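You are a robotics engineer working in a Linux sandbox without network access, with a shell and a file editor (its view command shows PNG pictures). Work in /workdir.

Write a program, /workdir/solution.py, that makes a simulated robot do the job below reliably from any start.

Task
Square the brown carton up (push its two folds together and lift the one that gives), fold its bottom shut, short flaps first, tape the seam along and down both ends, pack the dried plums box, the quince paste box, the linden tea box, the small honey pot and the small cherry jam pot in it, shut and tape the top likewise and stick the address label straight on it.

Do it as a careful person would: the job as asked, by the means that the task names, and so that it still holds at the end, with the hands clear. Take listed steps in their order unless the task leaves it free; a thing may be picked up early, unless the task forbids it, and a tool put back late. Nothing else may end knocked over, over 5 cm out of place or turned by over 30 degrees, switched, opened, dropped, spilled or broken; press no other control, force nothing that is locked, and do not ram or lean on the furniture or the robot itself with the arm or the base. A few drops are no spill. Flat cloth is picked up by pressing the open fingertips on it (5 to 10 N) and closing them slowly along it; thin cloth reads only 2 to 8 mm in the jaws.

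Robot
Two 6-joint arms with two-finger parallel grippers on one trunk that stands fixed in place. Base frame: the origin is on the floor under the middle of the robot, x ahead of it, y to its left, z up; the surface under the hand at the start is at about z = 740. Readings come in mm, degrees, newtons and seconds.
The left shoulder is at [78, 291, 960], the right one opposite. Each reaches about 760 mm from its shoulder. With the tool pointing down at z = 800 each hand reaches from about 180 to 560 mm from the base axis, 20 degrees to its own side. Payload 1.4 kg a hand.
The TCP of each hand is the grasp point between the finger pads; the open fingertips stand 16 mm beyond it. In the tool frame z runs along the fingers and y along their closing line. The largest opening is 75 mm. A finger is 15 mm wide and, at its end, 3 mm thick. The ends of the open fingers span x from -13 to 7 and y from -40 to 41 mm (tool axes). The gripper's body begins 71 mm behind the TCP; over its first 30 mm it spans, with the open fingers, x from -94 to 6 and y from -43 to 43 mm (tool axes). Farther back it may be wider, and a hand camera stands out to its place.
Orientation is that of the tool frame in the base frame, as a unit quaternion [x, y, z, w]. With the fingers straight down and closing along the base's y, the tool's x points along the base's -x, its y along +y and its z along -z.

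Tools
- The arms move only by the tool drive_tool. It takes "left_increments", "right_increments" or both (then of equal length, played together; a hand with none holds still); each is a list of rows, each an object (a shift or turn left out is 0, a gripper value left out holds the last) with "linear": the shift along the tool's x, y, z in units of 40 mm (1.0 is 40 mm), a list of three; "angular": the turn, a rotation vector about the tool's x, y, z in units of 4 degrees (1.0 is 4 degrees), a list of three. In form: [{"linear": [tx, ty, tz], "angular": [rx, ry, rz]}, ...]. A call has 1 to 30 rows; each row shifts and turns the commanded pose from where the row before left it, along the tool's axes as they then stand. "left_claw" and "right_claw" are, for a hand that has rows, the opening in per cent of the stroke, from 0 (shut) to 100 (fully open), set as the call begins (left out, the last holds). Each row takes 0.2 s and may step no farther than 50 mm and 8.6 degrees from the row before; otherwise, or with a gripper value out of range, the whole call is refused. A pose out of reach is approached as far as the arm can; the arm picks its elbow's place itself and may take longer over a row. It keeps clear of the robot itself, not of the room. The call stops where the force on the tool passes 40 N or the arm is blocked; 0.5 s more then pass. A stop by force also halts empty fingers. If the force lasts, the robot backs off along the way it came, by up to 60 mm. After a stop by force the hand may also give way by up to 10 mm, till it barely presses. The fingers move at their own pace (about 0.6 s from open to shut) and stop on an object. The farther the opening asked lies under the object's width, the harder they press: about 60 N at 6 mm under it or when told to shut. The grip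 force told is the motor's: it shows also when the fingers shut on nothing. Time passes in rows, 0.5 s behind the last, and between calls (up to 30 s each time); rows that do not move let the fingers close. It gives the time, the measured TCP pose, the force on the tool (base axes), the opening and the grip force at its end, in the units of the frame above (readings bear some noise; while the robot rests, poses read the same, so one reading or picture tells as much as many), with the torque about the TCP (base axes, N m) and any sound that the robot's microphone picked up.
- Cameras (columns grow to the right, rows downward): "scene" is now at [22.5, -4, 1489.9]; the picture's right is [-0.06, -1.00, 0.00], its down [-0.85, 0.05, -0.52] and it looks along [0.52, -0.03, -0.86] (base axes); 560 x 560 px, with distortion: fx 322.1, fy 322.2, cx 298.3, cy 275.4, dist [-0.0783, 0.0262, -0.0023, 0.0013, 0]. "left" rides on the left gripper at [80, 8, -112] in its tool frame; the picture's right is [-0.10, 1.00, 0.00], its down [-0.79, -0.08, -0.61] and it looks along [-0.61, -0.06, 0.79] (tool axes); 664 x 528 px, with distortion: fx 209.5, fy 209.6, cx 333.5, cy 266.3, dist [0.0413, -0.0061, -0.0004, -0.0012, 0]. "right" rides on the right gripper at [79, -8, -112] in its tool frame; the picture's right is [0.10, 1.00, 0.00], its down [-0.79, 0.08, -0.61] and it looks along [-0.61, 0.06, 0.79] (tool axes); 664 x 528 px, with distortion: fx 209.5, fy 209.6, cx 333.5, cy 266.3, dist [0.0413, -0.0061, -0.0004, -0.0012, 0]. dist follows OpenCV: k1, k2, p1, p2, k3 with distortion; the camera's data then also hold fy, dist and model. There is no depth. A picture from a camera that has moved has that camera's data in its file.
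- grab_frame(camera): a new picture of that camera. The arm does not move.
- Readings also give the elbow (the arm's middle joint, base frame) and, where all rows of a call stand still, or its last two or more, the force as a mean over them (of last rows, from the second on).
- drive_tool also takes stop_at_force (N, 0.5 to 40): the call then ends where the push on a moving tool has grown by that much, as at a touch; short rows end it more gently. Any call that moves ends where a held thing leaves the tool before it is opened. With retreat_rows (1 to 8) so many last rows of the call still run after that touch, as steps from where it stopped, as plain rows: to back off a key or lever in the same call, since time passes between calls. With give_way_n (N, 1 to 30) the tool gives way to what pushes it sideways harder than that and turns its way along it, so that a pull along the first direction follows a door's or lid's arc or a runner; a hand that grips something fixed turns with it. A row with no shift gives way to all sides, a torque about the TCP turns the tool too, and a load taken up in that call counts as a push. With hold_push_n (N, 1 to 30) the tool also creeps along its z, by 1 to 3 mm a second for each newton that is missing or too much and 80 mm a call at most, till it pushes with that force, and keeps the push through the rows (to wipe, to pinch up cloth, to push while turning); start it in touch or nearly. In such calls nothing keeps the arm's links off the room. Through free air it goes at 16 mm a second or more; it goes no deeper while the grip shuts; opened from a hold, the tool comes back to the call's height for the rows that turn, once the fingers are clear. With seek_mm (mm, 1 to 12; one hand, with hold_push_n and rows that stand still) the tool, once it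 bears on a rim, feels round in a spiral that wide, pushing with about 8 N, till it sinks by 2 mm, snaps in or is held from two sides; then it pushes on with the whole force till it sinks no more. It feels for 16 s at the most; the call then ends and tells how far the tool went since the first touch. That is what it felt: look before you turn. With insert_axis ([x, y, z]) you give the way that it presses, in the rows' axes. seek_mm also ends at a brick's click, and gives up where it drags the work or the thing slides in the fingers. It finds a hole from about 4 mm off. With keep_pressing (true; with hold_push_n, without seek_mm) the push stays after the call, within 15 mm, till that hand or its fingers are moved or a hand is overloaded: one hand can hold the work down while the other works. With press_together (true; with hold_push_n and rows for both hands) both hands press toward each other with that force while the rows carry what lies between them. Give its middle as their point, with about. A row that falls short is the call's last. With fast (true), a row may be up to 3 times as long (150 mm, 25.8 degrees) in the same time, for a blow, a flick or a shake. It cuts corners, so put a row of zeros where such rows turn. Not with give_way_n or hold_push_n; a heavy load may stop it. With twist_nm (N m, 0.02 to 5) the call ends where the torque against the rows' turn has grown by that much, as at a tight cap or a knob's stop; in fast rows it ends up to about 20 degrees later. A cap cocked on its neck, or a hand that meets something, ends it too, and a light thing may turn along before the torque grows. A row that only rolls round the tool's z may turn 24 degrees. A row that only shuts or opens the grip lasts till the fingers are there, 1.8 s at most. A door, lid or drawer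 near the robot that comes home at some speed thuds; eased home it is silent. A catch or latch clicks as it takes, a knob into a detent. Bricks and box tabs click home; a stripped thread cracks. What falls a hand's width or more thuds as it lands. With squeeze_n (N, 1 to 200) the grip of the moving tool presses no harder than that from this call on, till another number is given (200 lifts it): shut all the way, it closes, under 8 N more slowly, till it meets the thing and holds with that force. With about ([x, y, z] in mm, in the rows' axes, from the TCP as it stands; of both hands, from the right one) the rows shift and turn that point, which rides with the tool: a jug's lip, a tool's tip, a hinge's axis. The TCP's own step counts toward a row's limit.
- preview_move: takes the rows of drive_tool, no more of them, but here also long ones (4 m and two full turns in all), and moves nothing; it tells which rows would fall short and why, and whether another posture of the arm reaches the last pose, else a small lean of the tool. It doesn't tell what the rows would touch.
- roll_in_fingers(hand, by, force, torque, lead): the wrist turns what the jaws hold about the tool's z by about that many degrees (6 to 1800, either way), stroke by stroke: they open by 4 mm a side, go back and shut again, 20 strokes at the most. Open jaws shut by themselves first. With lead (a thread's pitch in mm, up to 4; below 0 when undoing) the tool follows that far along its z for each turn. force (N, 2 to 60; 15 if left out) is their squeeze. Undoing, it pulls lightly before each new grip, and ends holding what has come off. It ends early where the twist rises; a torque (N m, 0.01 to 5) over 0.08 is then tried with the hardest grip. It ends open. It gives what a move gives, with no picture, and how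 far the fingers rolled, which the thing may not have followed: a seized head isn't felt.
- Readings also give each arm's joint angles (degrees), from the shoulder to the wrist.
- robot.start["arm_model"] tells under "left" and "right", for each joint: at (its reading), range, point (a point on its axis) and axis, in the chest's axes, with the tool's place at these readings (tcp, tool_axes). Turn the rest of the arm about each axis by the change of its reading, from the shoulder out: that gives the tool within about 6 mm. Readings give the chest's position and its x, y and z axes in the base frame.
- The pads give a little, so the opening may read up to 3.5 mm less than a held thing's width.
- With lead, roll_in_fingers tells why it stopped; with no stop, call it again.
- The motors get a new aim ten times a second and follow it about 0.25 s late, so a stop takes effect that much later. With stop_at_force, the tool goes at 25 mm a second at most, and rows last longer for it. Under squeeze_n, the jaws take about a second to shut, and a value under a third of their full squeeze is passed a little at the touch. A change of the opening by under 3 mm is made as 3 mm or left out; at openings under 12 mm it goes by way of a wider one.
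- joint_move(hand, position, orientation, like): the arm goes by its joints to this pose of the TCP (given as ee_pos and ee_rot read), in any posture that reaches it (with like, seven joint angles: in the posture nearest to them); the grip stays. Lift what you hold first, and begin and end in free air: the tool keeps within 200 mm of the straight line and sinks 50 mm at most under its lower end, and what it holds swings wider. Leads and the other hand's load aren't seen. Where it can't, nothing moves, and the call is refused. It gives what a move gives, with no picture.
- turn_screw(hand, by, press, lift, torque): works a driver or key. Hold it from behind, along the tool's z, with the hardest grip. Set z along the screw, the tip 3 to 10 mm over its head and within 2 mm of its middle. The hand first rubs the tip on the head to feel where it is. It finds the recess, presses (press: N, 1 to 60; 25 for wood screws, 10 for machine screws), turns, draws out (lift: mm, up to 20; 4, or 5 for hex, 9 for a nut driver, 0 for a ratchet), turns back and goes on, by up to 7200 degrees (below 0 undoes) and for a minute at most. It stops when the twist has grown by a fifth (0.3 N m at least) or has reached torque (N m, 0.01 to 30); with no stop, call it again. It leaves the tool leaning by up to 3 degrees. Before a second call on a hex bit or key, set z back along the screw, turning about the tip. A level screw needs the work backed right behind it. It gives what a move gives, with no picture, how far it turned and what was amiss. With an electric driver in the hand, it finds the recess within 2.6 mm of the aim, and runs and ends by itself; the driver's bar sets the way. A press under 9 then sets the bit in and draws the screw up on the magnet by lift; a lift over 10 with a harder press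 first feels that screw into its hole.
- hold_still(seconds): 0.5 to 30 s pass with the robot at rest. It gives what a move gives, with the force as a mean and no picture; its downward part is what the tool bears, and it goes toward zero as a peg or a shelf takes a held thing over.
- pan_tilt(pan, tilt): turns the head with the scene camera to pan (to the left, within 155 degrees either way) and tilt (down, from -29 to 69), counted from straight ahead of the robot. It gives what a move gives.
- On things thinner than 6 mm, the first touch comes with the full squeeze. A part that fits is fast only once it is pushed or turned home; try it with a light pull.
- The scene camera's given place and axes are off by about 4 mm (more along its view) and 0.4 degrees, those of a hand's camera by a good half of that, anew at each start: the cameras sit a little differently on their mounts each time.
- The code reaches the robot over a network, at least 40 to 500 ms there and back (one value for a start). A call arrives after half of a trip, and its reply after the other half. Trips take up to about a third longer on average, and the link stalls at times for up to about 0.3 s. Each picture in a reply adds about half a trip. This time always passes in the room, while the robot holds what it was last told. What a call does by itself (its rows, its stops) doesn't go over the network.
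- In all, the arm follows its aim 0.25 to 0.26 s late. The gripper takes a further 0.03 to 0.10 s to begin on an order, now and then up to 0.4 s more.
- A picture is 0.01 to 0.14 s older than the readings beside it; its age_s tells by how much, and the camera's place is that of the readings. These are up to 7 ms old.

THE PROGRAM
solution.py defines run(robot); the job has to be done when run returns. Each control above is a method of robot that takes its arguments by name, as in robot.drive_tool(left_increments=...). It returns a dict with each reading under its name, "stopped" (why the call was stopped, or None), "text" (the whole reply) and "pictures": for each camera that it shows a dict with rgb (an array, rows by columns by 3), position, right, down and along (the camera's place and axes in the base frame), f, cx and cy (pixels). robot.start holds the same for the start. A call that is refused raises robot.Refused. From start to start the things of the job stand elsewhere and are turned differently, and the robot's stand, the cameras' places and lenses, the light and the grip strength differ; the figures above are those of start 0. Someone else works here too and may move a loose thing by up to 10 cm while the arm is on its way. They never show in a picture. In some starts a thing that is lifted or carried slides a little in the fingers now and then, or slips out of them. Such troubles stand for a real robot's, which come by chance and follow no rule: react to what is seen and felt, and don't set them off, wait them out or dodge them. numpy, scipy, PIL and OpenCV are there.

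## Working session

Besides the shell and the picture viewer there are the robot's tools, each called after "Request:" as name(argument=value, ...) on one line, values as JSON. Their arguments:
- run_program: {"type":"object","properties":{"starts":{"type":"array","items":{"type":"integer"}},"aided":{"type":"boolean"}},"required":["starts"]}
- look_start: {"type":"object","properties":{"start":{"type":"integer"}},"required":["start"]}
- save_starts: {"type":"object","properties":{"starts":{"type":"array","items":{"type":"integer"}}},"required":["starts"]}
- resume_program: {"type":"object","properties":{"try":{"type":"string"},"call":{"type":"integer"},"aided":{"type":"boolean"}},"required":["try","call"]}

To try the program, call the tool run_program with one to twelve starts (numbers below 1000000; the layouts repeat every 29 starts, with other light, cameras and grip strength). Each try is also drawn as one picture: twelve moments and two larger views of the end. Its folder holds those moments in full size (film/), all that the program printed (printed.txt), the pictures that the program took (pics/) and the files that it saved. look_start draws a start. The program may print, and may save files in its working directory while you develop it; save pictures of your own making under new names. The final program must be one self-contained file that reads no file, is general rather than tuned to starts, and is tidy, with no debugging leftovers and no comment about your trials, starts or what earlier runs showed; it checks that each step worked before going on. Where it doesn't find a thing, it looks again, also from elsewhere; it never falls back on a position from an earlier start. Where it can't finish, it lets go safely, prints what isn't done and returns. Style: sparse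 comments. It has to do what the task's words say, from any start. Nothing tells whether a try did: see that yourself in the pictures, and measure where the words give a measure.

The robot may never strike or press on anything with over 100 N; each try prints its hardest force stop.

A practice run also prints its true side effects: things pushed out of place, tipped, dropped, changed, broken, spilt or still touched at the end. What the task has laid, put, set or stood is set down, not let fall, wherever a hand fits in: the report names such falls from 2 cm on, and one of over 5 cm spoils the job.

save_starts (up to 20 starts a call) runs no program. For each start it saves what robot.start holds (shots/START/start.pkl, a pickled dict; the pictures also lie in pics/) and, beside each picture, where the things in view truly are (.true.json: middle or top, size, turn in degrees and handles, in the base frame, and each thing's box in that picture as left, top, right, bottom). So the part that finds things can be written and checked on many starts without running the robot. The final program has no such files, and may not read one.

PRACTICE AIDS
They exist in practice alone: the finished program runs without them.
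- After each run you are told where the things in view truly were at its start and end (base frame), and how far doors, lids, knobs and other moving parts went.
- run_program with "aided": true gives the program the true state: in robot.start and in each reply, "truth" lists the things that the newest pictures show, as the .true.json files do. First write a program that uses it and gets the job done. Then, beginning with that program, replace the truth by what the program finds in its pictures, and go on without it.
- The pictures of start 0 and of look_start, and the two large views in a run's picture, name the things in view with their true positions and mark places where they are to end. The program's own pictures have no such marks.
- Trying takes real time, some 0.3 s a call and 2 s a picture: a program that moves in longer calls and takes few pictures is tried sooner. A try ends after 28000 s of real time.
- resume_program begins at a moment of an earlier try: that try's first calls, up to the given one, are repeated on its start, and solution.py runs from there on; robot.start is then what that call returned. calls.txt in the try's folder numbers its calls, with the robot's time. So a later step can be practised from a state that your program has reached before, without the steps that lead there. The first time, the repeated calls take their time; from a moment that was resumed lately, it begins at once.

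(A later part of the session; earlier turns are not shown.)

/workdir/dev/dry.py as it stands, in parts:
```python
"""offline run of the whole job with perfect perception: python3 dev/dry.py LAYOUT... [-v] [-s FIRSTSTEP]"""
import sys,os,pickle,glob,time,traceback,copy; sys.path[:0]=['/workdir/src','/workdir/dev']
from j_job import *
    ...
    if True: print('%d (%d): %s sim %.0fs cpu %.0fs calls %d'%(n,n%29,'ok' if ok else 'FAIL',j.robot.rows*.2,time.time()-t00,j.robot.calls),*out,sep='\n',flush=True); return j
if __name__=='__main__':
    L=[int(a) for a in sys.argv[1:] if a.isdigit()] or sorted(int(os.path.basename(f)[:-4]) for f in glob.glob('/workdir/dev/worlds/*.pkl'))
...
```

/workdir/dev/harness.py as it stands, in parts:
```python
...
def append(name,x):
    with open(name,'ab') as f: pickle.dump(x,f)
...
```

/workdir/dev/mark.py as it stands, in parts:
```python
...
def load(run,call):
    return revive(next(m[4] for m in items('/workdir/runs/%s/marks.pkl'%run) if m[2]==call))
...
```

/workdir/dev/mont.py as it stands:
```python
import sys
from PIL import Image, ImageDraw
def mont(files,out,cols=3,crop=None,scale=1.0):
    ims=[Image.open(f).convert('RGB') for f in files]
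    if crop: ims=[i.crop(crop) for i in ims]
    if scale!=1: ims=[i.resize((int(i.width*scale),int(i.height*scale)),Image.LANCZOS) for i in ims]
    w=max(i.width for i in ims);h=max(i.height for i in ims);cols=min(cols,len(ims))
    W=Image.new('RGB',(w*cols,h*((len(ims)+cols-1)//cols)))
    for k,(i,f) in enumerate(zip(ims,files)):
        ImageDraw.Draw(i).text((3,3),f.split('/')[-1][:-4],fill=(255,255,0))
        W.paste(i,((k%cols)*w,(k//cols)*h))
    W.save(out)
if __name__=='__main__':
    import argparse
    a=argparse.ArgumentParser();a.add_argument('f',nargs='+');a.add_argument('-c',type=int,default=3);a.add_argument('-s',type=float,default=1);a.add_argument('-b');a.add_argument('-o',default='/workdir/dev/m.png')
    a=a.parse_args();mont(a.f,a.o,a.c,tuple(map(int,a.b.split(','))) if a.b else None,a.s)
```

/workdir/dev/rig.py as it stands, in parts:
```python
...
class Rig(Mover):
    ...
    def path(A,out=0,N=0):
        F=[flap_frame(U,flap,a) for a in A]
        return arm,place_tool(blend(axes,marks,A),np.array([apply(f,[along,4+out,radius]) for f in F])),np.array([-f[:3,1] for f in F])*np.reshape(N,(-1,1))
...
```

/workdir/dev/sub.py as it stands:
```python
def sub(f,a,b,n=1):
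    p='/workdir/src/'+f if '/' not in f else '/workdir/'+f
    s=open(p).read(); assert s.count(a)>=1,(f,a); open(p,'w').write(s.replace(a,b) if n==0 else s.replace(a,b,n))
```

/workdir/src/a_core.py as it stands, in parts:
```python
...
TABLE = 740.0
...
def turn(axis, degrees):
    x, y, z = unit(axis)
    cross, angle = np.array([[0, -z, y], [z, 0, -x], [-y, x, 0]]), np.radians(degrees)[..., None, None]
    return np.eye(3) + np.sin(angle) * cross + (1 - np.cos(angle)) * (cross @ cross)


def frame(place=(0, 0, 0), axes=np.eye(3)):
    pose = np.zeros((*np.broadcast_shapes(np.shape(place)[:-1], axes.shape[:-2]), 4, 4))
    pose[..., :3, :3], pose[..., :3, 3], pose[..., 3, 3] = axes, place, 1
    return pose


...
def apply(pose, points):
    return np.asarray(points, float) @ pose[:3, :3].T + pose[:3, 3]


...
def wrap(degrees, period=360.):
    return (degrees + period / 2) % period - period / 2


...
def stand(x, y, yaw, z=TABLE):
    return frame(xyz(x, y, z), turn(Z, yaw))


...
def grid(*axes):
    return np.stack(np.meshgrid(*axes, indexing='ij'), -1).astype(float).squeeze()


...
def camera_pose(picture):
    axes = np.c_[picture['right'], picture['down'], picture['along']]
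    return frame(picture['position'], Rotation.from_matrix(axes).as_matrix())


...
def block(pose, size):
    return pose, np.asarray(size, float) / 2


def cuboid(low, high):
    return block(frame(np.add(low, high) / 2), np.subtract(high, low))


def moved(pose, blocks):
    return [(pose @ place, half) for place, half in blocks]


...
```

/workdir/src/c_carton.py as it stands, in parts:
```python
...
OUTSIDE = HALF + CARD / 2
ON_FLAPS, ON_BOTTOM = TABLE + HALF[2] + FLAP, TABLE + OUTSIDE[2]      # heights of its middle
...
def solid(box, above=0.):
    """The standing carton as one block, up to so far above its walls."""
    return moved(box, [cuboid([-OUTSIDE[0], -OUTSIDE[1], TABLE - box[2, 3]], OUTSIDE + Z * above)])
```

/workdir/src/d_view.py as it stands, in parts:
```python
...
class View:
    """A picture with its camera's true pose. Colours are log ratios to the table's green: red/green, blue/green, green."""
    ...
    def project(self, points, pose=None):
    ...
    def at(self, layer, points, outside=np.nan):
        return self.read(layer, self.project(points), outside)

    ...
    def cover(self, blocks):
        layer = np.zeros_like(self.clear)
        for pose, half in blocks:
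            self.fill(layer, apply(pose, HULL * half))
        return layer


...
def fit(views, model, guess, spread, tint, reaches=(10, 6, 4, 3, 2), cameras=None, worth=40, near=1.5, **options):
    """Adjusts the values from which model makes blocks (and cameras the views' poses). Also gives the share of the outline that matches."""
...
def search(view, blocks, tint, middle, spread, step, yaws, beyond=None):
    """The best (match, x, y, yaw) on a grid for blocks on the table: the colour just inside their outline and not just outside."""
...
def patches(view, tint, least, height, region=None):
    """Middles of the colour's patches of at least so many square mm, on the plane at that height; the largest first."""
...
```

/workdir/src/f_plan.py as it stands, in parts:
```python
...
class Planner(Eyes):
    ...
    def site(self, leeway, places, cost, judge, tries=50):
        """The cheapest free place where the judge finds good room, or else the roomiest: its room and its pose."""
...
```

Request:
run_program(starts=[290,295,297,298,305,306,307,308,312,315,317,318], aided=false)

```text
start 290: the program ran to its end; ended at 2140 s after 1090 calls; force stops 1, the hardest at 42 N; side effects: none; picture: runs/107_start290/film.png
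truly, at the start (base frame, mm): brown carton middle [440.0, 25.0, 742.0], turned -90.0 degrees; dried plums box middle [410.0, 225.0, 758.0], turned -85.0 degrees; brown carton inside top [395.0, 25.0, 818.0], turned -90.0 degrees; quince paste box middle [409.0, 451.0, 754.0], turned -122.0 degrees; linden tea box middle [520.0, 415.0, 760.0], turned 4.0 degrees; small honey pot middle [363.0, -496.0, 761.0], turned 132.0 degrees; small cherry jam pot middle [503.0, -535.0, 761.0], turned -78.0 degrees; address label middle [550.0, 240.0, 815.0], turned -90.0 degrees; red tape gun middle [455.0, -341.0, 769.0], turned 2.0 degrees; brown carton right bottom flap middle [355.0, -160.0, 744.0], turned to -0.0 degrees (shut 90.0, open 0.0); brown carton back bottom flap middle [351.0, -125.0, 751.0], turned to 0.0 degrees (shut 90.0, open 0.0); brown carton right wall middle [440.0, -160.0, 744.0], turned to 2.0 degrees (shut 90.0, open 0.0); label feeder middle [576.0, 240.0, 777.0], turned -90.0 degrees; brown carton back wall middle [440.0, -125.0, 751.0], turned to 178.0 degrees (shut 90.0, open 0.0)
truly, at the end (base frame, mm): address label middle [488.0, -58.0, 845.0], turned -150.0 degrees
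truly, parts that move: brown carton right bottom flap turns from 90 (shut) to 0 (open) degrees: -0 at the start, -0 to 138.6 on the way, 89.8 at the end; brown carton back bottom flap turns from 90 (shut) to 0 (open) degrees: 0 at the start, -17.1 to 90.3 on the way, 90 at the end; brown carton right wall turns from 90 (shut) to 0 (open) degrees: 2 at the start, 2 to 135 on the way, 89.6 at the end; brown carton back wall turns from 90 (shut) to 0 (open) degrees: 178 at the start, 45 to 178 on the way, 90.4 at the end; brown carton left wall turns from 90 (shut) to 0 (open) degrees: 2 at the start, 2 to 135 on the way, 89.6 at the end; brown carton left bottom flap turns from 90 (shut) to 0 (open) degrees: 0 at the start, 0 to 140.5 on the way, 89.7 at the end; brown carton left top flap turns from 90 (shut) to 0 (open) degrees: 0 at the start, 0 to 138.8 on the way, 89.9 at the end; brown carton front top flap turns from 90 (shut) to 0 (open) degrees: 0 at the start, -0.7 to 90.3 on the way, 90.2 at the end
974 s: starting over to tape the bottom (an arm fell short of its path).
1095 s: starting over to turn the carton over (stopped in row 17 (left hand): the force on the tool passed its limit at 42 N (the readings are from after the stop); the commanded pose is now the measured one).
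Done.

start 295: the program ran to its end; ended at 2078 s after 1147 calls; force stops 0; side effects: none; picture: runs/107_start295/film.png
truly, at the start (base frame, mm): brown carton middle [498.0, 47.0, 742.0], turned -92.0 degrees; dried plums box middle [448.0, 500.0, 758.0], turned -7.0 degrees; brown carton inside top [453.0, 49.0, 818.0], turned -92.0 degrees; quince paste box middle [471.0, 289.0, 754.0], turned 47.0 degrees; linden tea box middle [710.0, 478.0, 760.0], turned 44.0 degrees; small honey pot middle [500.0, -443.0, 761.0], turned 52.0 degrees; small cherry jam pot middle [714.0, -96.0, 761.0], turned -95.0 degrees; address label middle [587.0, 280.0, 815.0], turned -95.0 degrees; red tape gun middle [614.0, -301.0, 769.0], turned -2.0 degrees; brown carton right bottom flap middle [408.0, -135.0, 744.0], turned to -0.0 degrees (shut 90.0, open 0.0); brown carton right wall middle [493.0, -138.0, 744.0], turned to 2.0 degrees (shut 90.0, open 0.0); brown carton back bottom flap middle [405.0, -100.0, 751.0], turned to 0.0 degrees (shut 90.0, open 0.0); brown carton back wall middle [494.0, -102.0, 751.0], turned to 178.0 degrees (shut 90.0, open 0.0); brown carton right top flap middle [578.0, -140.0, 744.0], turned to -0.0 degrees (shut 90.0, open 0.0)
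truly, at the end (base frame, mm): address label middle [512.0, -62.0, 845.0], turned -152.0 degrees
truly, parts that move: brown carton right bottom flap turns from 90 (shut) to 0 (open) degrees: -0 at the start, -0 to 142.3 on the way, 89.8 at the end; brown carton right wall turns from 90 (shut) to 0 (open) degrees: 2 at the start, 2 to 135 on the way, 89.5 at the end; brown carton back bottom flap turns from 90 (shut) to 0 (open) degrees: 0 at the start, -15 to 90.3 on the way, 90 at the end; brown carton back wall turns from 90 (shut) to 0 (open) degrees: 178 at the start, 45 to 178 on the way, 90.5 at the end; brown carton right top flap turns from 90 (shut) to 0 (open) degrees: -0 at the start, -0.1 to 107.6 on the way, 89.9 at the end; brown carton left bottom flap turns from 90 (shut) to 0 (open) degrees: 0 at the start, 0 to 144.6 on the way, 89.7 at the end; brown carton left wall turns from 90 (shut) to 0 (open) degrees: 2 at the start, 2 to 135 on the way, 89.5 at the end; brown carton front bottom flap turns from 90 (shut) to 0 (open) degrees: 0 at the start, -1.7 to 90.3 on the way, 90 at the end
Done.

start 297: the program ran to its end; ended at 2264 s after 1131 calls; force stops 0; side effects: none; picture: runs/107_start297/film.png
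truly, at the start (base frame, mm): brown carton middle [351.0, 68.0, 742.0], turned -97.0 degrees; dried plums box middle [375.0, 251.0, 758.0], turned 65.0 degrees; brown carton inside top [307.0, 73.0, 818.0], turned -97.0 degrees; quince paste box middle [270.0, 281.0, 754.0], turned 139.0 degrees; linden tea box middle [383.0, 431.0, 760.0], turned -27.0 degrees; small honey pot middle [368.0, -474.0, 761.0], turned 165.0 degrees; small cherry jam pot middle [499.0, -382.0, 761.0], turned 121.0 degrees; address label middle [504.0, 270.0, 815.0], turned -93.0 degrees; red tape gun middle [439.0, -263.0, 769.0], turned 0.0 degrees; brown carton left bottom flap middle [271.0, 113.0, 748.0], turned to 0.0 degrees (shut 90.0, open 0.0); brown carton left wall middle [355.0, 103.0, 748.0], turned to 2.0 degrees (shut 90.0, open 0.0); brown carton front bottom flap middle [263.0, 78.0, 742.0], turned to 0.0 degrees (shut 90.0, open 0.0); label feeder middle [530.0, 268.0, 777.0], turned -93.0 degrees; brown carton left top flap middle [440.0, 94.0, 748.0], turned to 0.0 degrees (shut 90.0, open 0.0); brown carton front top flap middle [440.0, 58.0, 742.0], turned to 0.0 degrees (shut 90.0, open 0.0); brown carton right wall middle [330.0, -116.0, 744.0], turned to 2.0 degrees (shut 90.0, open 0.0)
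truly, at the end (base frame, mm): brown carton middle [532.0, 25.0, 792.0], turned -53.0 degrees; address label middle [497.0, -9.0, 845.0], turned -144.0 degrees
truly, parts that move: brown carton left bottom flap turns from 90 (shut) to 0 (open) degrees: 0 at the start, 0 to 144.8 on the way, 89.7 at the end; brown carton left wall turns from 90 (shut) to 0 (open) degrees: 2 at the start, 2 to 135 on the way, 89.3 at the end; brown carton front bottom flap turns from 90 (shut) to 0 (open) degrees: 0 at the start, -1.5 to 90.3 on the way, 90.1 at the end; brown carton left top flap turns from 90 (shut) to 0 (open) degrees: 0 at the start, 0 to 140.6 on the way, 89.9 at the end; brown carton front top flap turns from 90 (shut) to 0 (open) degrees: 0 at the start, -2.5 to 90.3 on the way, 90.2 at the end; brown carton right wall turns from 90 (shut) to 0 (open) degrees: 2 at the start, 2 to 135 on the way, 89.3 at the end; brown carton right bottom flap turns from 90 (shut) to 0 (open) degrees: -0 at the start, -0 to 139.5 on the way, 89.8 at the end; brown carton right top flap turns from 90 (shut) to 0 (open) degrees: -0 at the start, -0 to 108 on the way, 89.9 at the end
206 s: starting over to move the dried plums box out of the way (the dried plums box is not where it was).
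Done.

start 298: the program ran to its end; ended at 2213 s after 1158 calls; force stops 0; side effects: none; picture: runs/107_start298/film.png
truly, at the start (base frame, mm): brown carton middle [546.0, 109.0, 742.0], turned -117.0 degrees; dried plums box middle [476.0, 333.0, 758.0], turned 145.0 degrees; brown carton inside top [506.0, 129.0, 818.0], turned -117.0 degrees; quince paste box middle [468.0, 520.0, 754.0], turned -143.0 degrees; linden tea box middle [659.0, 579.0, 760.0], turned 60.0 degrees; small honey pot middle [516.0, -415.0, 761.0], turned -100.0 degrees; small cherry jam pot middle [607.0, -409.0, 761.0], turned 112.0 degrees; address label middle [614.0, 339.0, 815.0], turned -82.0 degrees; brown carton right bottom flap middle [387.0, -18.0, 744.0], turned to -0.0 degrees (shut 90.0, open 0.0); brown carton back bottom flap middle [399.0, 15.0, 751.0], turned to 0.0 degrees (shut 90.0, open 0.0); brown carton back wall middle [479.0, -25.0, 751.0], turned to 178.0 degrees (shut 90.0, open 0.0); brown carton front bottom flap middle [467.0, 149.0, 742.0], turned to 0.0 degrees (shut 90.0, open 0.0); brown carton back top flap middle [558.0, -65.0, 751.0], turned to 0.0 degrees (shut 90.0, open 0.0); brown carton left bottom flap middle [486.0, 178.0, 748.0], turned to 0.0 degrees (shut 90.0, open 0.0); brown carton left wall middle [562.0, 140.0, 748.0], turned to 2.0 degrees (shut 90.0, open 0.0)
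truly, at the end (base frame, mm): address label middle [505.0, -57.0, 845.0], turned -156.0 degrees
truly, parts that move: brown carton right bottom flap turns from 90 (shut) to 0 (open) degrees: -0 at the start, -0 to 144.3 on the way, 89.7 at the end; brown carton back bottom flap turns from 90 (shut) to 0 (open) degrees: 0 at the start, -15.9 to 90.3 on the way, 90 at the end; brown carton back wall turns from 90 (shut) to 0 (open) degrees: 178 at the start, 45 to 178 on the way, 90.2 at the end; brown carton front bottom flap turns from 90 (shut) to 0 (open) degrees: 0 at the start, -3.5 to 90.3 on the way, 90 at the end; brown carton back top flap turns from 90 (shut) to 0 (open) degrees: 0 at the start, -12.8 to 90.3 on the way, 90.1 at the end; brown carton left bottom flap turns from 90 (shut) to 0 (open) degrees: 0 at the start, 0 to 144.9 on the way, 89.7 at the end; brown carton left wall turns from 90 (shut) to 0 (open) degrees: 2 at the start, 2 to 135 on the way, 89.8 at the end; brown carton left top flap turns from 90 (shut) to 0 (open) degrees: 0 at the start, 0 to 139.3 on the way, 90 at the end
Done.

start 305: the program ran to its end; ended at 1992 s after 1065 calls; force stops 0; side effects: none; picture: runs/107_start305/film.png
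truly, at the start (base frame, mm): brown carton middle [474.0, 155.0, 742.0], turned -77.0 degrees; dried plums box middle [389.0, 380.0, 758.0], turned -169.0 degrees; brown carton inside top [430.0, 146.0, 818.0], turned -77.0 degrees; quince paste box middle [501.0, 403.0, 754.0], turned -19.0 degrees; linden tea box middle [629.0, 479.0, 760.0], turned -46.0 degrees; small honey pot middle [546.0, -460.0, 761.0], turned 87.0 degrees; small cherry jam pot middle [535.0, -361.0, 761.0], turned 109.0 degrees; address label middle [614.0, 323.0, 815.0], turned -78.0 degrees; brown carton back bottom flap middle [421.0, -10.0, 751.0], turned to 0.0 degrees (shut 90.0, open 0.0); brown carton right bottom flap middle [432.0, -44.0, 744.0], turned to -0.0 degrees (shut 90.0, open 0.0); brown carton front bottom flap middle [387.0, 136.0, 742.0], turned to 0.0 degrees (shut 90.0, open 0.0); brown carton back wall middle [507.0, 9.0, 751.0], turned to 178.0 degrees (shut 90.0, open 0.0); brown carton left bottom flap middle [383.0, 171.0, 748.0], turned to 0.0 degrees (shut 90.0, open 0.0); red tape gun middle [484.0, -238.0, 769.0], turned 0.0 degrees; brown carton left wall middle [466.0, 190.0, 748.0], turned to 2.0 degrees (shut 90.0, open 0.0); brown carton back top flap middle [594.0, 29.0, 751.0], turned to 0.0 degrees (shut 90.0, open 0.0)
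truly, at the end (base frame, mm): address label middle [471.0, 10.0, 845.0], turned -151.0 degrees
truly, parts that move: brown carton back bottom flap turns from 90 (shut) to 0 (open) degrees: 0 at the start, -14.7 to 90.3 on the way, 90 at the end; brown carton right bottom flap turns from 90 (shut) to 0 (open) degrees: -0 at the start, -0 to 139.7 on the way, 89.8 at the end; brown carton front bottom flap turns from 90 (shut) to 0 (open) degrees: 0 at the start, -4.1 to 90.3 on the way, 90.2 at the end; brown carton back wall turns from 90 (shut) to 0 (open) degrees: 178 at the start, 45 to 178 on the way, 90.2 at the end; brown carton left bottom flap turns from 90 (shut) to 0 (open) degrees: 0 at the start, 0 to 141.2 on the way, 89.7 at the end; brown carton left wall turns from 90 (shut) to 0 (open) degrees: 2 at the start, 2 to 135 on the way, 89.8 at the end; brown carton back top flap turns from 90 (shut) to 0 (open) degrees: 0 at the start, 0 to 90.3 on the way, 90.2 at the end; brown carton left top flap turns from 90 (shut) to 0 (open) degrees: 0 at the start, 0 to 135.5 on the way, 89.9 at the end
236 s: starting over to move the linden tea box out of the way (the linden tea box is not where it was).
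Done.

start 306: the program ran to its end; ended at 2301 s after 1167 calls; force stops 0; side effects: none; picture: runs/107_start306/film.png
truly, at the start (base frame, mm): brown carton middle [498.0, 72.0, 742.0], turned -78.0 degrees; dried plums box middle [553.0, 241.0, 758.0], turned 5.0 degrees; brown carton inside top [455.0, 62.0, 818.0], turned -78.0 degrees; quince paste box middle [471.0, 438.0, 754.0], turned 37.0 degrees; linden tea box middle [673.0, 446.0, 760.0], turned 89.0 degrees; small honey pot middle [508.0, -472.0, 761.0], turned 42.0 degrees; small cherry jam pot middle [726.0, -435.0, 761.0], turned 123.0 degrees; address label middle [673.0, 290.0, 815.0], turned -109.0 degrees; brown carton back bottom flap middle [443.0, -94.0, 751.0], turned to 0.0 degrees (shut 90.0, open 0.0); brown carton front bottom flap middle [412.0, 53.0, 742.0], turned to 0.0 degrees (shut 90.0, open 0.0); brown carton left bottom flap middle [408.0, 88.0, 748.0], turned to 0.0 degrees (shut 90.0, open 0.0); brown carton back wall middle [530.0, -75.0, 751.0], turned to 178.0 degrees (shut 90.0, open 0.0); brown carton left wall middle [491.0, 106.0, 748.0], turned to 2.0 degrees (shut 90.0, open 0.0); brown carton back top flap middle [617.0, -56.0, 751.0], turned to 0.0 degrees (shut 90.0, open 0.0); brown carton front top flap middle [585.0, 91.0, 742.0], turned to 0.0 degrees (shut 90.0, open 0.0); brown carton left top flap middle [574.0, 124.0, 748.0], turned to 0.0 degrees (shut 90.0, open 0.0)
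truly, at the end (base frame, mm): address label middle [520.0, -52.0, 845.0], turned -156.0 degrees
truly, parts that move: brown carton back bottom flap turns from 90 (shut) to 0 (open) degrees: 0 at the start, -14.6 to 90.3 on the way, 90 at the end; brown carton front bottom flap turns from 90 (shut) to 0 (open) degrees: 0 at the start, 0 to 90.3 on the way, 90.1 at the end; brown carton left bottom flap turns from 90 (shut) to 0 (open) degrees: 0 at the start, 0 to 144.4 on the way, 89.7 at the end; brown carton back wall turns from 90 (shut) to 0 (open) degrees: 178 at the start, 45 to 178 on the way, 90.7 at the end; brown carton left wall turns from 90 (shut) to 0 (open) degrees: 2 at the start, 2 to 135 on the way, 89.3 at the end; brown carton back top flap turns from 90 (shut) to 0 (open) degrees: 0 at the start, -0.1 to 90.3 on the way, 90.1 at the end; brown carton front top flap turns from 90 (shut) to 0 (open) degrees: 0 at the start, -0.9 to 90.3 on the way, 90.2 at the end; brown carton left top flap turns from 90 (shut) to 0 (open) degrees: 0 at the start, 0 to 141.3 on the way, 89.9 at the end
Done.

start 307: the program ran to its end; ended at 2191 s after 1122 calls; force stops 0; side effects: none; picture: runs/107_start307/film.png
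truly, at the start (base frame, mm): brown carton middle [359.0, 65.0, 742.0], turned -75.0 degrees; dried plums box middle [602.0, 45.0, 758.0], turned -69.0 degrees; brown carton inside top [316.0, 53.0, 818.0], turned -75.0 degrees; quince paste box middle [385.0, 268.0, 754.0], turned 144.0 degrees; linden tea box middle [486.0, 449.0, 760.0], turned 15.0 degrees; small honey pot middle [451.0, -452.0, 761.0], turned 109.0 degrees; small cherry jam pot middle [351.0, -517.0, 761.0], turned -179.0 degrees; address label middle [539.0, 254.0, 815.0], turned -99.0 degrees; red tape gun middle [451.0, -272.0, 769.0], turned 15.0 degrees; brown carton right bottom flap middle [326.0, -136.0, 744.0], turned to -0.0 degrees (shut 90.0, open 0.0); label feeder middle [565.0, 250.0, 777.0], turned -99.0 degrees; brown carton right wall middle [408.0, -114.0, 744.0], turned to 2.0 degrees (shut 90.0, open 0.0); brown carton back bottom flap middle [313.0, -103.0, 751.0], turned to 0.0 degrees (shut 90.0, open 0.0); brown carton left wall middle [350.0, 99.0, 748.0], turned to 2.0 degrees (shut 90.0, open 0.0)
truly, at the end (base frame, mm): brown carton middle [524.0, 19.0, 792.0], turned -55.0 degrees; address label middle [487.0, -10.0, 845.0], turned -146.0 degrees
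truly, parts that move: brown carton right bottom flap turns from 90 (shut) to 0 (open) degrees: -0 at the start, -0 to 138.5 on the way, 89.8 at the end; brown carton right wall turns from 90 (shut) to 0 (open) degrees: 2 at the start, 2 to 135 on the way, 89.8 at the end; brown carton back bottom flap turns from 90 (shut) to 0 (open) degrees: 0 at the start, -18 to 90.3 on the way, 90 at the end; brown carton left wall turns from 90 (shut) to 0 (open) degrees: 2 at the start, 2 to 135 on the way, 89.8 at the end; brown carton left top flap turns from 90 (shut) to 0 (open) degrees: 0 at the start, 0 to 137.5 on the way, 89.9 at the end; brown carton left bottom flap turns from 90 (shut) to 0 (open) degrees: 0 at the start, 0 to 139.8 on the way, 89.7 at the end; brown carton front top flap turns from 90 (shut) to 0 (open) degrees: 0 at the start, -2 to 90.3 on the way, 90.2 at the end; brown carton front bottom flap turns from 90 (shut) to 0 (open) degrees: 0 at the start, -0.5 to 90.3 on the way, 90.1 at the end
825 s: starting over to tape the bottom (stopped in row 9 (right hand): the held thing left the tool; the commanded pose is now the measured one).
Done.

start 308: the program ran to its end; ended at 2096 s after 1140 calls; force stops 0; side effects: none; picture: runs/107_start308/film.png
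truly, at the start (base frame, mm): brown carton middle [430.0, 60.0, 742.0], turned -80.0 degrees; dried plums box middle [628.0, 38.0, 758.0], turned -55.0 degrees; brown carton inside top [386.0, 53.0, 818.0], turned -80.0 degrees; quince paste box middle [426.0, 465.0, 754.0], turned -122.0 degrees; linden tea box middle [344.0, 299.0, 760.0], turned -22.0 degrees; small honey pot middle [377.0, -461.0, 761.0], turned -104.0 degrees; small cherry jam pot middle [670.0, -117.0, 761.0], turned -149.0 degrees; address label middle [492.0, 284.0, 815.0], turned -52.0 degrees; red tape gun middle [455.0, -268.0, 769.0], turned -3.0 degrees; brown carton right bottom flap middle [379.0, -137.0, 744.0], turned to -0.0 degrees (shut 90.0, open 0.0); label feeder middle [512.0, 300.0, 777.0], turned -52.0 degrees; brown carton back bottom flap middle [369.0, -103.0, 751.0], turned to 0.0 degrees (shut 90.0, open 0.0); brown carton right wall middle [462.0, -122.0, 744.0], turned to 2.0 degrees (shut 90.0, open 0.0); brown carton back wall middle [456.0, -87.0, 751.0], turned to 178.0 degrees (shut 90.0, open 0.0)
truly, at the end (base frame, mm): address label middle [498.0, -7.0, 845.0], turned -145.0 degrees
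truly, parts that move: brown carton right bottom flap turns from 90 (shut) to 0 (open) degrees: -0 at the start, -0 to 136.9 on the way, 89.7 at the end; brown carton back bottom flap turns from 90 (shut) to 0 (open) degrees: 0 at the start, -14.3 to 90.3 on the way, 90 at the end; brown carton right wall turns from 90 (shut) to 0 (open) degrees: 2 at the start, 2 to 133.7 on the way, 89.6 at the end; brown carton back wall turns from 90 (shut) to 0 (open) degrees: 178 at the start, 46.3 to 178 on the way, 90.4 at the end; brown carton left top flap turns from 90 (shut) to 0 (open) degrees: 0 at the start, 0 to 104.7 on the way, 89.9 at the end; brown carton left wall turns from 90 (shut) to 0 (open) degrees: 2 at the start, 2 to 133.7 on the way, 89.6 at the end; brown carton front top flap turns from 90 (shut) to 0 (open) degrees: 0 at the start, -2.1 to 90.3 on the way, 90.2 at the end; brown carton left bottom flap turns from 90 (shut) to 0 (open) degrees: 0 at the start, 0 to 144.4 on the way, 89.7 at the end
Done.

start 312: the program ran to its end; ended at 2454 s after 1334 calls; force stops 0; side effects: none; picture: runs/107_start312/film.png
truly, at the start (base frame, mm): brown carton middle [424.0, 102.0, 742.0], turned -79.0 degrees; dried plums box middle [616.0, 484.0, 758.0], turned 60.0 degrees; brown carton inside top [380.0, 94.0, 818.0], turned -79.0 degrees; quince paste box middle [346.0, 516.0, 754.0], turned -166.0 degrees; linden tea box middle [338.0, 283.0, 760.0], turned 22.0 degrees; small honey pot middle [594.0, -412.0, 761.0], turned -9.0 degrees; small cherry jam pot middle [484.0, -415.0, 761.0], turned -17.0 degrees; address label middle [499.0, 321.0, 815.0], turned -79.0 degrees; brown carton back bottom flap middle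 [365.0, -62.0, 751.0], turned to 0.0 degrees (shut 90.0, open 0.0); brown carton front bottom flap middle [337.0, 85.0, 742.0], turned to 0.0 degrees (shut 90.0, open 0.0); brown carton left bottom flap middle [334.0, 121.0, 748.0], turned to 0.0 degrees (shut 90.0, open 0.0); brown carton back wall middle [452.0, -45.0, 751.0], turned to 178.0 degrees (shut 90.0, open 0.0); brown carton left wall middle [417.0, 137.0, 748.0], turned to 2.0 degrees (shut 90.0, open 0.0); red tape gun middle [430.0, -245.0, 769.0], turned 0.0 degrees; brown carton back top flap middle [540.0, -28.0, 751.0], turned to 0.0 degrees (shut 90.0, open 0.0); brown carton front top flap middle [511.0, 119.0, 742.0], turned to 0.0 degrees (shut 90.0, open 0.0)
truly, at the end (base frame, mm): address label middle [488.0, 0.0, 845.0], turned -152.0 degrees
truly, parts that move: brown carton back bottom flap turns from 90 (shut) to 0 (open) degrees: 0 at the start, -15.6 to 90.3 on the way, 90 at the end; brown carton front bottom flap turns from 90 (shut) to 0 (open) degrees: 0 at the start, -0.7 to 90.3 on the way, 90.1 at the end; brown carton left bottom flap turns from 90 (shut) to 0 (open) degrees: 0 at the start, 0 to 144.3 on the way, 89.7 at the end; brown carton back wall turns from 90 (shut) to 0 (open) degrees: 178 at the start, 46.8 to 178 on the way, 90.6 at the end; brown carton left wall turns from 90 (shut) to 0 (open) degrees: 2 at the start, 2 to 133.2 on the way, 89.4 at the end; brown carton back top flap turns from 90 (shut) to 0 (open) degrees: 0 at the start, -0.7 to 90.3 on the way, 90.1 at the end; brown carton front top flap turns from 90 (shut) to 0 (open) degrees: 0 at the start, -0.5 to 90.3 on the way, 90.2 at the end; brown carton left top flap turns from 90 (shut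) to 0 (open) degrees: 0 at the start, -0.6 to 140.8 on the way, 89.9 at the end
1288 s: starting over to pack the dried plums box (the dried plums box is not where it was).
1991 s: starting over to tape the top (stopped in row 2 (left hand): the arm was blocked (hand on something outside); the commanded pose is now the measured one).
Done.

start 315: the program ran to its end; ended at 1997 s after 1055 calls; force stops 0; side effects: none; picture: runs/107_start315/film.png
truly, at the start (base frame, mm): brown carton middle [340.0, 53.0, 742.0], turned -68.0 degrees; dried plums box middle [586.0, 13.0, 758.0], turned 73.0 degrees; brown carton inside top [298.0, 36.0, 818.0], turned -68.0 degrees; quince paste box middle [332.0, 406.0, 754.0], turned 154.0 degrees; linden tea box middle [407.0, 266.0, 760.0], turned 138.0 degrees; small honey pot middle [283.0, -414.0, 761.0], turned -177.0 degrees; small cherry jam pot middle [428.0, -501.0, 761.0], turned 86.0 degrees; address label middle [554.0, 299.0, 815.0], turned -92.0 degrees; red tape gun middle [424.0, -285.0, 769.0], turned -2.0 degrees; brown carton right bottom flap middle [329.0, -150.0, 744.0], turned to -0.0 degrees (shut 90.0, open 0.0); label feeder middle [580.0, 298.0, 777.0], turned -92.0 degrees; brown carton back bottom flap middle [313.0, -119.0, 751.0], turned to 0.0 degrees (shut 90.0, open 0.0); brown carton right wall middle [408.0, -119.0, 744.0], turned to 2.0 degrees (shut 90.0, open 0.0)
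truly, at the end (base frame, mm): address label middle [474.0, -29.0, 845.0], turned -146.0 degrees
truly, parts that move: brown carton right bottom flap turns from 90 (shut) to 0 (open) degrees: -0 at the start, -0 to 140.4 on the way, 89.8 at the end; brown carton back bottom flap turns from 90 (shut) to 0 (open) degrees: 0 at the start, -16.1 to 90.3 on the way, 90 at the end; brown carton right wall turns from 90 (shut) to 0 (open) degrees: 2 at the start, 2 to 135 on the way, 89.9 at the end; brown carton left top flap turns from 90 (shut) to 0 (open) degrees: 0 at the start, 0 to 104.8 on the way, 89.9 at the end; brown carton left wall turns from 90 (shut) to 0 (open) degrees: 2 at the start, 2 to 135 on the way, 89.9 at the end; brown carton front top flap turns from 90 (shut) to 0 (open) degrees: 0 at the start, -1.4 to 90.3 on the way, 90.2 at the end; brown carton left bottom flap turns from 90 (shut) to 0 (open) degrees: 0 at the start, 0 to 139.8 on the way, 89.7 at the end; brown carton front bottom flap turns from 90 (shut) to 0 (open) degrees: 0 at the start, 0 to 90.3 on the way, 90.1 at the end
Done.

start 317: the program ran to its end; ended at 2147 s after 1058 calls; force stops 0; side effects: none; picture: runs/107_start317/film.png
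truly, at the start (base frame, mm): brown carton middle [435.0, -19.0, 742.0], turned -87.0 degrees; dried plums box middle [367.0, 317.0, 758.0], turned 90.0 degrees; brown carton inside top [390.0, -22.0, 818.0], turned -87.0 degrees; quince paste box middle [365.0, 209.0, 754.0], turned 147.0 degrees; linden tea box middle [406.0, 500.0, 760.0], turned -19.0 degrees; small honey pot middle [338.0, -480.0, 761.0], turned -115.0 degrees; small cherry jam pot middle [706.0, -431.0, 761.0], turned -139.0 degrees; address label middle [526.0, 260.0, 815.0], turned -122.0 degrees; red tape gun middle [433.0, -343.0, 769.0], turned 3.0 degrees; brown carton right bottom flap middle [360.0, -209.0, 744.0], turned to -0.0 degrees (shut 90.0, open 0.0); brown carton back bottom flap middle [354.0, -174.0, 751.0], turned to 0.0 degrees (shut 90.0, open 0.0); brown carton back wall middle [443.0, -169.0, 751.0], turned to 178.0 degrees (shut 90.0, open 0.0); label feeder middle [548.0, 246.0, 777.0], turned -122.0 degrees
truly, at the end (base frame, mm): address label middle [488.0, -58.0, 845.0], turned -151.0 degrees
truly, parts that move: brown carton right bottom flap turns from 90 (shut) to 0 (open) degrees: -0 at the start, -0 to 145.3 on the way, 89.8 at the end; brown carton back bottom flap turns from 90 (shut) to 0 (open) degrees: 0 at the start, -17 to 90.3 on the way, 90 at the end; brown carton back wall turns from 90 (shut) to 0 (open) degrees: 178 at the start, 45 to 178 on the way, 90.5 at the end; brown carton left bottom flap turns from 90 (shut) to 0 (open) degrees: 0 at the start, 0 to 142.4 on the way, 89.7 at the end; brown carton front bottom flap turns from 90 (shut) to 0 (open) degrees: 0 at the start, 0 to 90.3 on the way, 90 at the end; brown carton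 left wall turns from 90 (shut) to 0 (open) degrees: 2 at the start, 2 to 135 on the way, 89.5 at the end; brown carton left top flap turns from 90 (shut) to 0 (open) degrees: 0 at the start, 0 to 137.1 on the way, 89.9 at the end; brown carton front top flap turns from 90 (shut) to 0 (open) degrees: 0 at the start, -2 to 90.3 on the way, 90.2 at the end
Done.

start 318: the program ran to its end; ended at 1894 s after 1073 calls; force stops 1, the hardest at 40 N; side effects: none; picture: runs/107_start318/film.png
truly, at the start (base frame, mm): brown carton middle [402.0, 63.0, 742.0], turned -59.0 degrees; dried plums box middle [410.0, 269.0, 758.0], turned 41.0 degrees; brown carton inside top [363.0, 40.0, 818.0], turned -59.0 degrees; quince paste box middle [296.0, 293.0, 754.0], turned 124.0 degrees; linden tea box middle [469.0, 417.0, 760.0], turned -125.0 degrees; small honey pot middle [368.0, -485.0, 761.0], turned -91.0 degrees; small cherry jam pot middle [573.0, -508.0, 761.0], turned 69.0 degrees; address label middle [537.0, 275.0, 815.0], turned -85.0 degrees; brown carton left wall middle [384.0, 93.0, 748.0], turned to 2.0 degrees (shut 90.0, open 0.0); brown carton left top flap middle [457.0, 136.0, 748.0], turned to 0.0 degrees (shut 90.0, open 0.0); brown carton left bottom flap middle [311.0, 50.0, 748.0], turned to 0.0 degrees (shut 90.0, open 0.0); brown carton front top flap middle [478.0, 108.0, 742.0], turned to 0.0 degrees (shut 90.0, open 0.0); brown carton front bottom flap middle [325.0, 18.0, 742.0], turned to 0.0 degrees (shut 90.0, open 0.0); brown carton back bottom flap middle [401.0, -111.0, 751.0], turned to 0.0 degrees (shut 90.0, open 0.0); label feeder middle [563.0, 277.0, 777.0], turned -85.0 degrees; brown carton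 back wall middle [478.0, -66.0, 751.0], turned to 178.0 degrees (shut 90.0, open 0.0)
truly, at the end (base frame, mm): address label middle [485.0, -68.0, 845.0], turned -153.0 degrees; red tape gun middle [318.0, -566.0, 769.0], turned 11.0 degrees
truly, parts that move: brown carton left wall turns from 90 (shut) to 0 (open) degrees: 2 at the start, 2 to 135 on the way, 90 at the end; brown carton left top flap turns from 90 (shut) to 0 (open) degrees: 0 at the start, 0 to 141.3 on the way, 89.9 at the end; brown carton left bottom flap turns from 90 (shut) to 0 (open) degrees: 0 at the start, 0 to 144.9 on the way, 89.8 at the end; brown carton front top flap turns from 90 (shut) to 0 (open) degrees: 0 at the start, -1.9 to 90.3 on the way, 90.2 at the end; brown carton front bottom flap turns from 90 (shut) to 0 (open) degrees: 0 at the start, -0.8 to 90.3 on the way, 90 at the end; brown carton back bottom flap turns from 90 (shut) to 0 (open) degrees: 0 at the start, -14.6 to 90.3 on the way, 90 at the end; brown carton back wall turns from 90 (shut) to 0 (open) degrees: 178 at the start, 45 to 178 on the way, 90 at the end; brown carton back top flap turns from 90 (shut) to 0 (open) degrees: 0 at the start, -1.2 to 90.3 on the way, 90.1 at the end
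130 s: starting over to move the honey pot out of the way (the honey pot is not where it was).
331 s: starting over to square the carton up (stopped in row 6 (left hand): the force on the tool passed its limit at 40 N (the readings are from after the stop); the commanded pose is now the measured one).
1879 s: starting over to stick the label on (the label does not lie straight on the carton).
1880 s: starting over to stick the label on (the label does not lie straight on the carton).
1882 s: starting over to stick the label on (the label does not lie straight on the carton).
1883 s: starting over to stick the label on (the label does not lie straight on the carton).
1885 s: starting over to stick the label on (the label does not lie straight on the carton).
1886 s: starting over to stick the label on (the label does not lie straight on the carton).
1888 s: starting over to stick the label on (the label does not lie straight on the carton).
1889 s: starting over to stick the label on (the label does not lie straight on the carton).
1891 s: starting over to stick the label on (the label does not lie straight on the carton).
1892 s: starting over to stick the label on (the label does not lie straight on the carton).
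Not done: stick the label on (the label does not lie straight on the carton).
Not done: put the tape gun back.
```

```bash
cd /workdir; ls runs/107_start318/pics | tail -40 | grep png | tr '\n' ' '; ls runs/107_start318/film; tail -80 runs/107_start318/calls.txt | awk '{printf "%s %s %s; ", $1,$2,$4}'; cat /tmp/mont.py
```

```text
608_scene.png 615_left.png 639_scene.png 647_left.png 665_scene.png 672_right.png 693_scene.png 700_right.png 722_scene.png 729_left.png 752_scene.png 775_scene.png 798_scene.png 835_scene.png 862_scene.png 883_scene.png 896_scene.png 903_right.png 913_right.png 929_right.png 00_0s.png
01_91s.png
02_303s.png
03_553s.png
04_694s.png
05_978s.png
06_1287s.png
07_1476s.png
08_1688s.png
09_1880s.png
10_1889s.png
11_1894s.png
994 1744.4 drive_tool; 995 1745.5 drive_tool; 996 1746.5 drive_tool; 997 1747.5 drive_tool; 998 1748.6 hold_still; 999 1748.7 grab_frame; 1000 1751.6 drive_tool; 1001 1752.6 drive_tool; 1002 1753.6 drive_tool; 1003 1754.6 drive_tool; 1004 1755.7 drive_tool; 1005 1756.7 drive_tool; 1006 1760.5 drive_tool; 1007 1764.3 drive_tool; 1008 1764.5 preview_move; 1009 1768.0 drive_tool; 1010 1769.0 drive_tool; 1011 1770.0 drive_tool; 1012 1770.2 preview_move; 1013 1774.8 drive_tool; 1014 1779.4 drive_tool; 1015 1780.5 hold_still; 1016 1780.6 grab_frame; 1017 1783.2 drive_tool; 1018 1784.2 drive_tool; 1019 1785.2 drive_tool; 1020 1786.2 drive_tool; 1021 1787.2 drive_tool; 1022 1791.3 drive_tool; 1023 1792.1 drive_tool; 1024 1792.2 preview_move; 1025 1796.8 drive_tool; 1026 1797.8 drive_tool; 1027 1798.8 drive_tool; 1028 1801.5 drive_tool; 1029 1803.3 drive_tool; 1030 1804.3 drive_tool; 1031 1807.5 drive_tool; 1032 1809.3 drive_tool; 1033 1809.5 preview_move; 1034 1813.3 drive_tool; 1035 1817.1 drive_tool; 1036 1818.9 drive_tool; 1037 1822.5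 drive_tool; 1038 1826.7 drive_tool; 1039 1830.4 drive_tool; 1040 1834.0 drive_tool; 1041 1838.2 drive_tool; 1042 1841.3 drive_tool; 1043 1844.9 drive_tool; 1044 1848.5 drive_tool; 1045 1853.5 drive_tool; 1046 1857.8 drive_tool; 1047 1861.4 drive_tool; 1048 1865.0 drive_tool; 1049 1868.7 drive_tool; 1050 1872.3 drive_tool; 1051 1873.9 drive_tool; 1052 1874.0 preview_move; 1053 1878.8 drive_tool; 1054 1878.9 grab_frame; 1055 1880.3 drive_tool; 1056 1880.4 grab_frame; 1057 1881.9 drive_tool; 1058 1882.0 grab_frame; 1059 1883.4 drive_tool; 1060 1883.5 grab_frame; 1061 1884.8 drive_tool; 1062 1884.9 grab_frame; 1063 1886.4 drive_tool; 1064 1886.5 grab_frame; 1065 1887.8 drive_tool; 1066 1887.9 grab_frame; 1067 1889.3 drive_tool; 1068 1889.4 grab_frame; 1069 1890.8 drive_tool; 1070 1890.9 grab_frame; 1071 1892.3 drive_tool; 1072 1892.4 grab_frame; 1073 1893.8 drive_tool; import sys,cv2,numpy as np
run=sys.argv[1]; names=sys.argv[3:]; box=[int(v) for v in sys.argv[2].split(',')]
ims=[]
for n in names:
    im=cv2.imread('/workdir/runs/%s/pics/%s.png'%(run,n if '_' in n else n+'_scene'))
    if '_' not in n: im=im[box[1]:box[3],box[0]:box[2]]
    im=cv2.resize(im,(420,int(420*(box[3]-box[1])/(box[2]-box[0]))),interpolation=cv2.INTER_CUBIC); cv2.putText(im,n,(4,16),0,.55,(0,255,255),2); ims.append(im)
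while len(ims)%3: ims.append(ims[0]*0)
cv2.imwrite('/workdir/dev/m.png',np.vstack([np.hstack(ims[i:i+3]) for i in range(0,len(ims),3)]))
```

View /workdir/runs/107_start318/film.png

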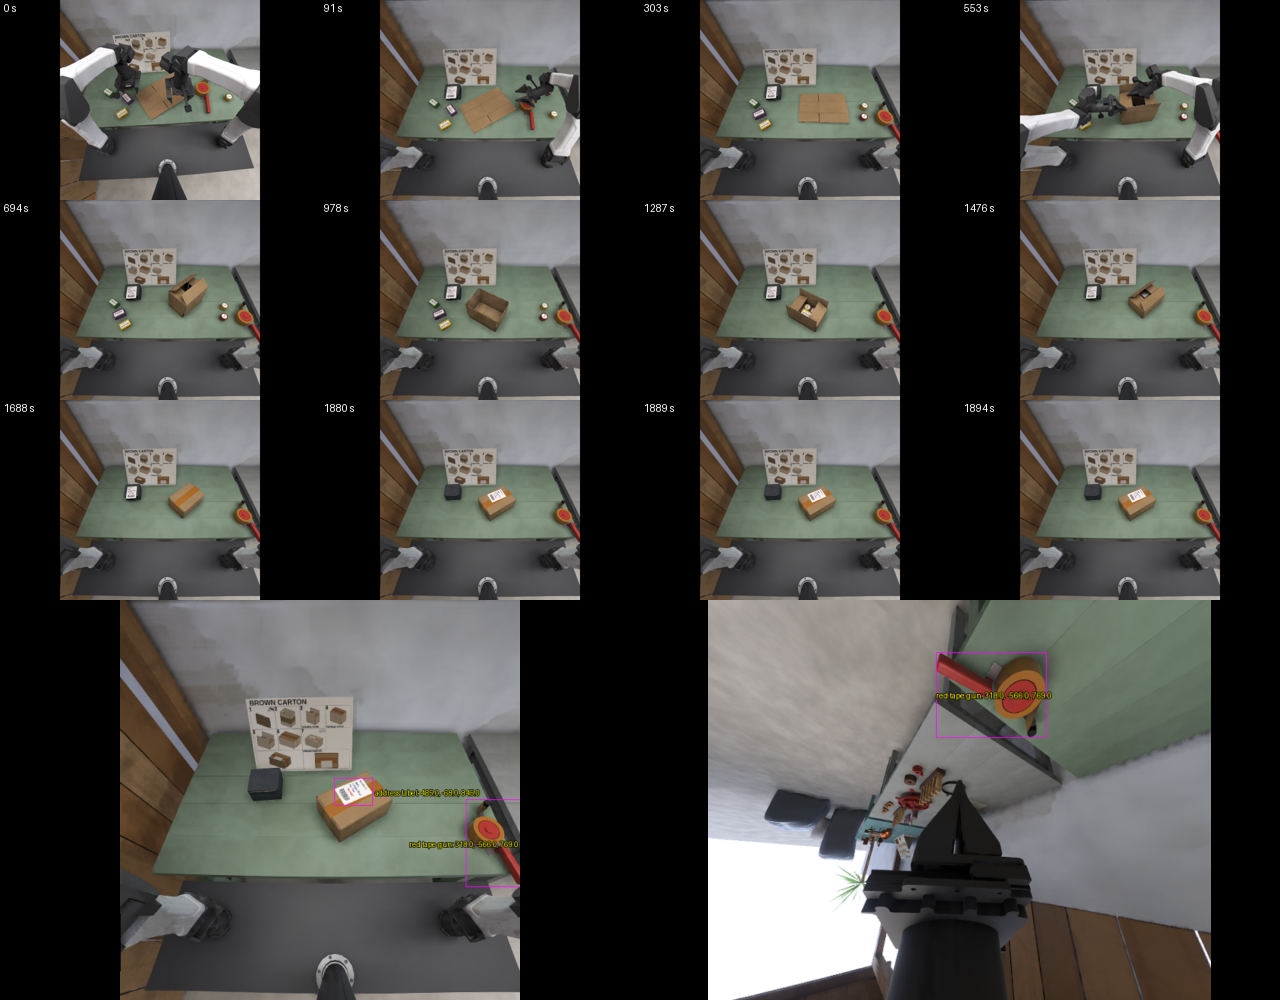

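```bash
cd /workdir; ls runs/107_start318/pics | grep -c png; cat runs/107_start318/pics/896_scene.json | head -c 900; echo; python3 -c "
import cv2; print(cv2.imread('runs/107_start318/film/11_1894s.png').shape)"
cat > dev/endview.py <<'E'
"""rectified top of the finished carton from the film's last frame: python3 dev/endview.py RUN"""
import sys,glob,json,os; sys.path[:0]=['/workdir/src','/workdir/dev']
from j_job import *
np.set_printoptions(precision=1,suppress=True)
def last_view(d):
    js=sorted(glob.glob(d+'/pics/*_scene.json'),key=lambda f:int(os.path.basename(f).split('_')[0]))[-1]
    p=json.load(open(js)); p=p.get('camera',p); p['rgb']=cv2.imread(sorted(glob.glob(d+'/film/*.png'))[-1])[:,:,::-1]
    p.setdefault('f',p.get('fx')); return View(p,camera_pose(p)),p
def box_in(v):
    best=[]
    for _,m,_ in patches(v,'card',9000,TABLE+60,v.cover([cuboid([300,-300,TABLE],[680,250,TABLE+1])]))[:2]:
        shape=solid(frame(Z*ON_BOTTOM)); shape=moved(frame(-Z*TABLE),shape)
        _,*g=search(v,shape,'card',m,60,6,range(90,170,4))
        best.append(fit([v],lambda x:solid(stand(*x[:3],ON_BOTTOM)),g,[20,20,8],'card',(8,5,3,2),worth=80))
    return max(best,key=lambda b:b[1])
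if __name__=='__main__':
    tiles=[]
    for d in sorted(glob.glob('/workdir/runs/%s_start*'%sys.argv[1])):
        v,p=last_view(d); x,s=box_in(v); B=stand(*x,ON_BOTTOM); site=B@frame([0,-33,OUTSIDE[2]],turn(Z,180))
        l,ls=fit([v],lambda u:[block(site@stand(*u,0),[114,76,.4])],np.zeros(3),[12,12,8],'white',(10,6,4,3,2),step=4)
        print(d[-3:],'box',x,'%.2f'%s,'label',l,'%.2f'%ls,'label heading',round(wrap(x[2]+l[2]-90,180)-180*(wrap(x[2]+l[2]-90,180)>0),1))
        img=p['rgb'].astype(np.float32)
        top=v.at(img,apply(B,grid(np.arange(150,-150,-1.),np.arange(-100,100,1.),OUTSIDE[2])).swapaxes(0,1),0)
        c=v.project(B[:3,3]).astype(int); crop=cv2.resize(img[c[1]-60:c[1]+60,c[0]-75:c[0]+75],(300,240),interpolation=cv2.INTER_CUBIC)
        t=np.clip(np.vstack([top,crop])*1.25,0,255).astype(np.uint8)[:,:,::-1].copy(); cv2.putText(t,d.split('start')[1],(4,16),0,.55,(0,255,255),2); tiles.append(t)
    while len(tiles)%4: tiles.append(tiles[0]*0)
    cv2.imwrite('/workdir/dev/m.png',np.vstack([np.hstack(tiles[i:i+4]) for i in range(0,len(tiles),4)]))
E
export OMP_NUM_THREADS=1; python3 dev/endview.py 107
```

```text
80
{"position": [25.8, 0.0, 1493.3], "right": [0.0008, -1.0, 0.0], "down": [-0.8287, -0.0007, -0.5596], "along": [0.5596, 0.0005, -0.8287], "f": 309.5, "cx": 298.3, "cy": 275.4, "fy": 309.6, "dist": [-0.0783, 0.0262, -0.0023, 0.0013, 0], "model": "radial", "age_s": 0.079}
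(400, 640, 3)Traceback (most recent call last):
  File "/workdir/dev/endview.py", line 19, in <module>
    v,p=last_view(d); x,s=box_in(v); B=stand(*x,ON_BOTTOM); site=B@frame([0,-33,OUTSIDE[2]],turn(Z,180))
                          ~~~~~~^^^
  File "/workdir/dev/endview.py", line 15, in box_in
    return max(best,key=lambda b:b[1])
ValueError: max() iterable argument is empty
```

```bash
cd /workdir; python3 - <<'E'
import sys; sys.path[:0]=['dev']
from sub import sub
sub('dev/endview.py',"p['rgb']=cv2.imread(sorted(glob.glob(d+'/film/*.png'))[-1])[:,:,::-1]","p['rgb']=cv2.resize(cv2.imread(sorted(glob.glob(d+'/film/*.png'))[-1])[:,120:520,::-1],(560,560),interpolation=cv2.INTER_CUBIC)")
E
export OMP_NUM_THREADS=1; python3 dev/endview.py 107
```

```text
290 box [456.3 -64.2 120. ] 0.75 label [ 2.4 -4.7 -0. ] 0.97 label heading -150.0
295 box [478.8 -68.8 119.8] 0.81 label [ 3.7 -6.2 -1. ] 0.96 label heading -151.2
297 box [477.4 -23.7 126.3] 0.93 label [ 5.6 -5.7 -1.2] 0.97 label heading -144.9
298 box [477.  -65.8 114. ] 0.85 label [ 1.6  0.5 -0.1] 0.97 label heading -156.0
305 box [437.5  -4.  118.7] 0.90 label [ 5.7 -1.9  0.4] 0.97 label heading -150.9
306 box [491.8 -65.2 113.6] 0.82 label [ 0.4 -3.   0.1] 0.96 label heading -156.2
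307 box [456.4 -26.2 125.2] 0.87 label [ 0.6 -4.4 -1.5] 0.97 label heading -146.3
308 box [467.7 -20.9 125.4] 0.84 label [ 2.3 -3.  -0.8] 0.97 label heading -145.4
312 box [461.5  -4.5 119.5] 0.94 label [ 8.5 -4.2 -1.3] 0.96 label heading -151.7
315 box [453.  -34.7 125.3] 0.97 label [ 4.3 -2.8 -0.7] 0.97 label heading -145.4
317 box [459.2 -70.6 119.5] 0.75 label [0.3 0.4 0.6] 0.96 label heading -149.9
318 box [461.3 -74.7 122.6] 0.98 label [13.  -7.2 -5.7] 0.97 label heading -153.1
```

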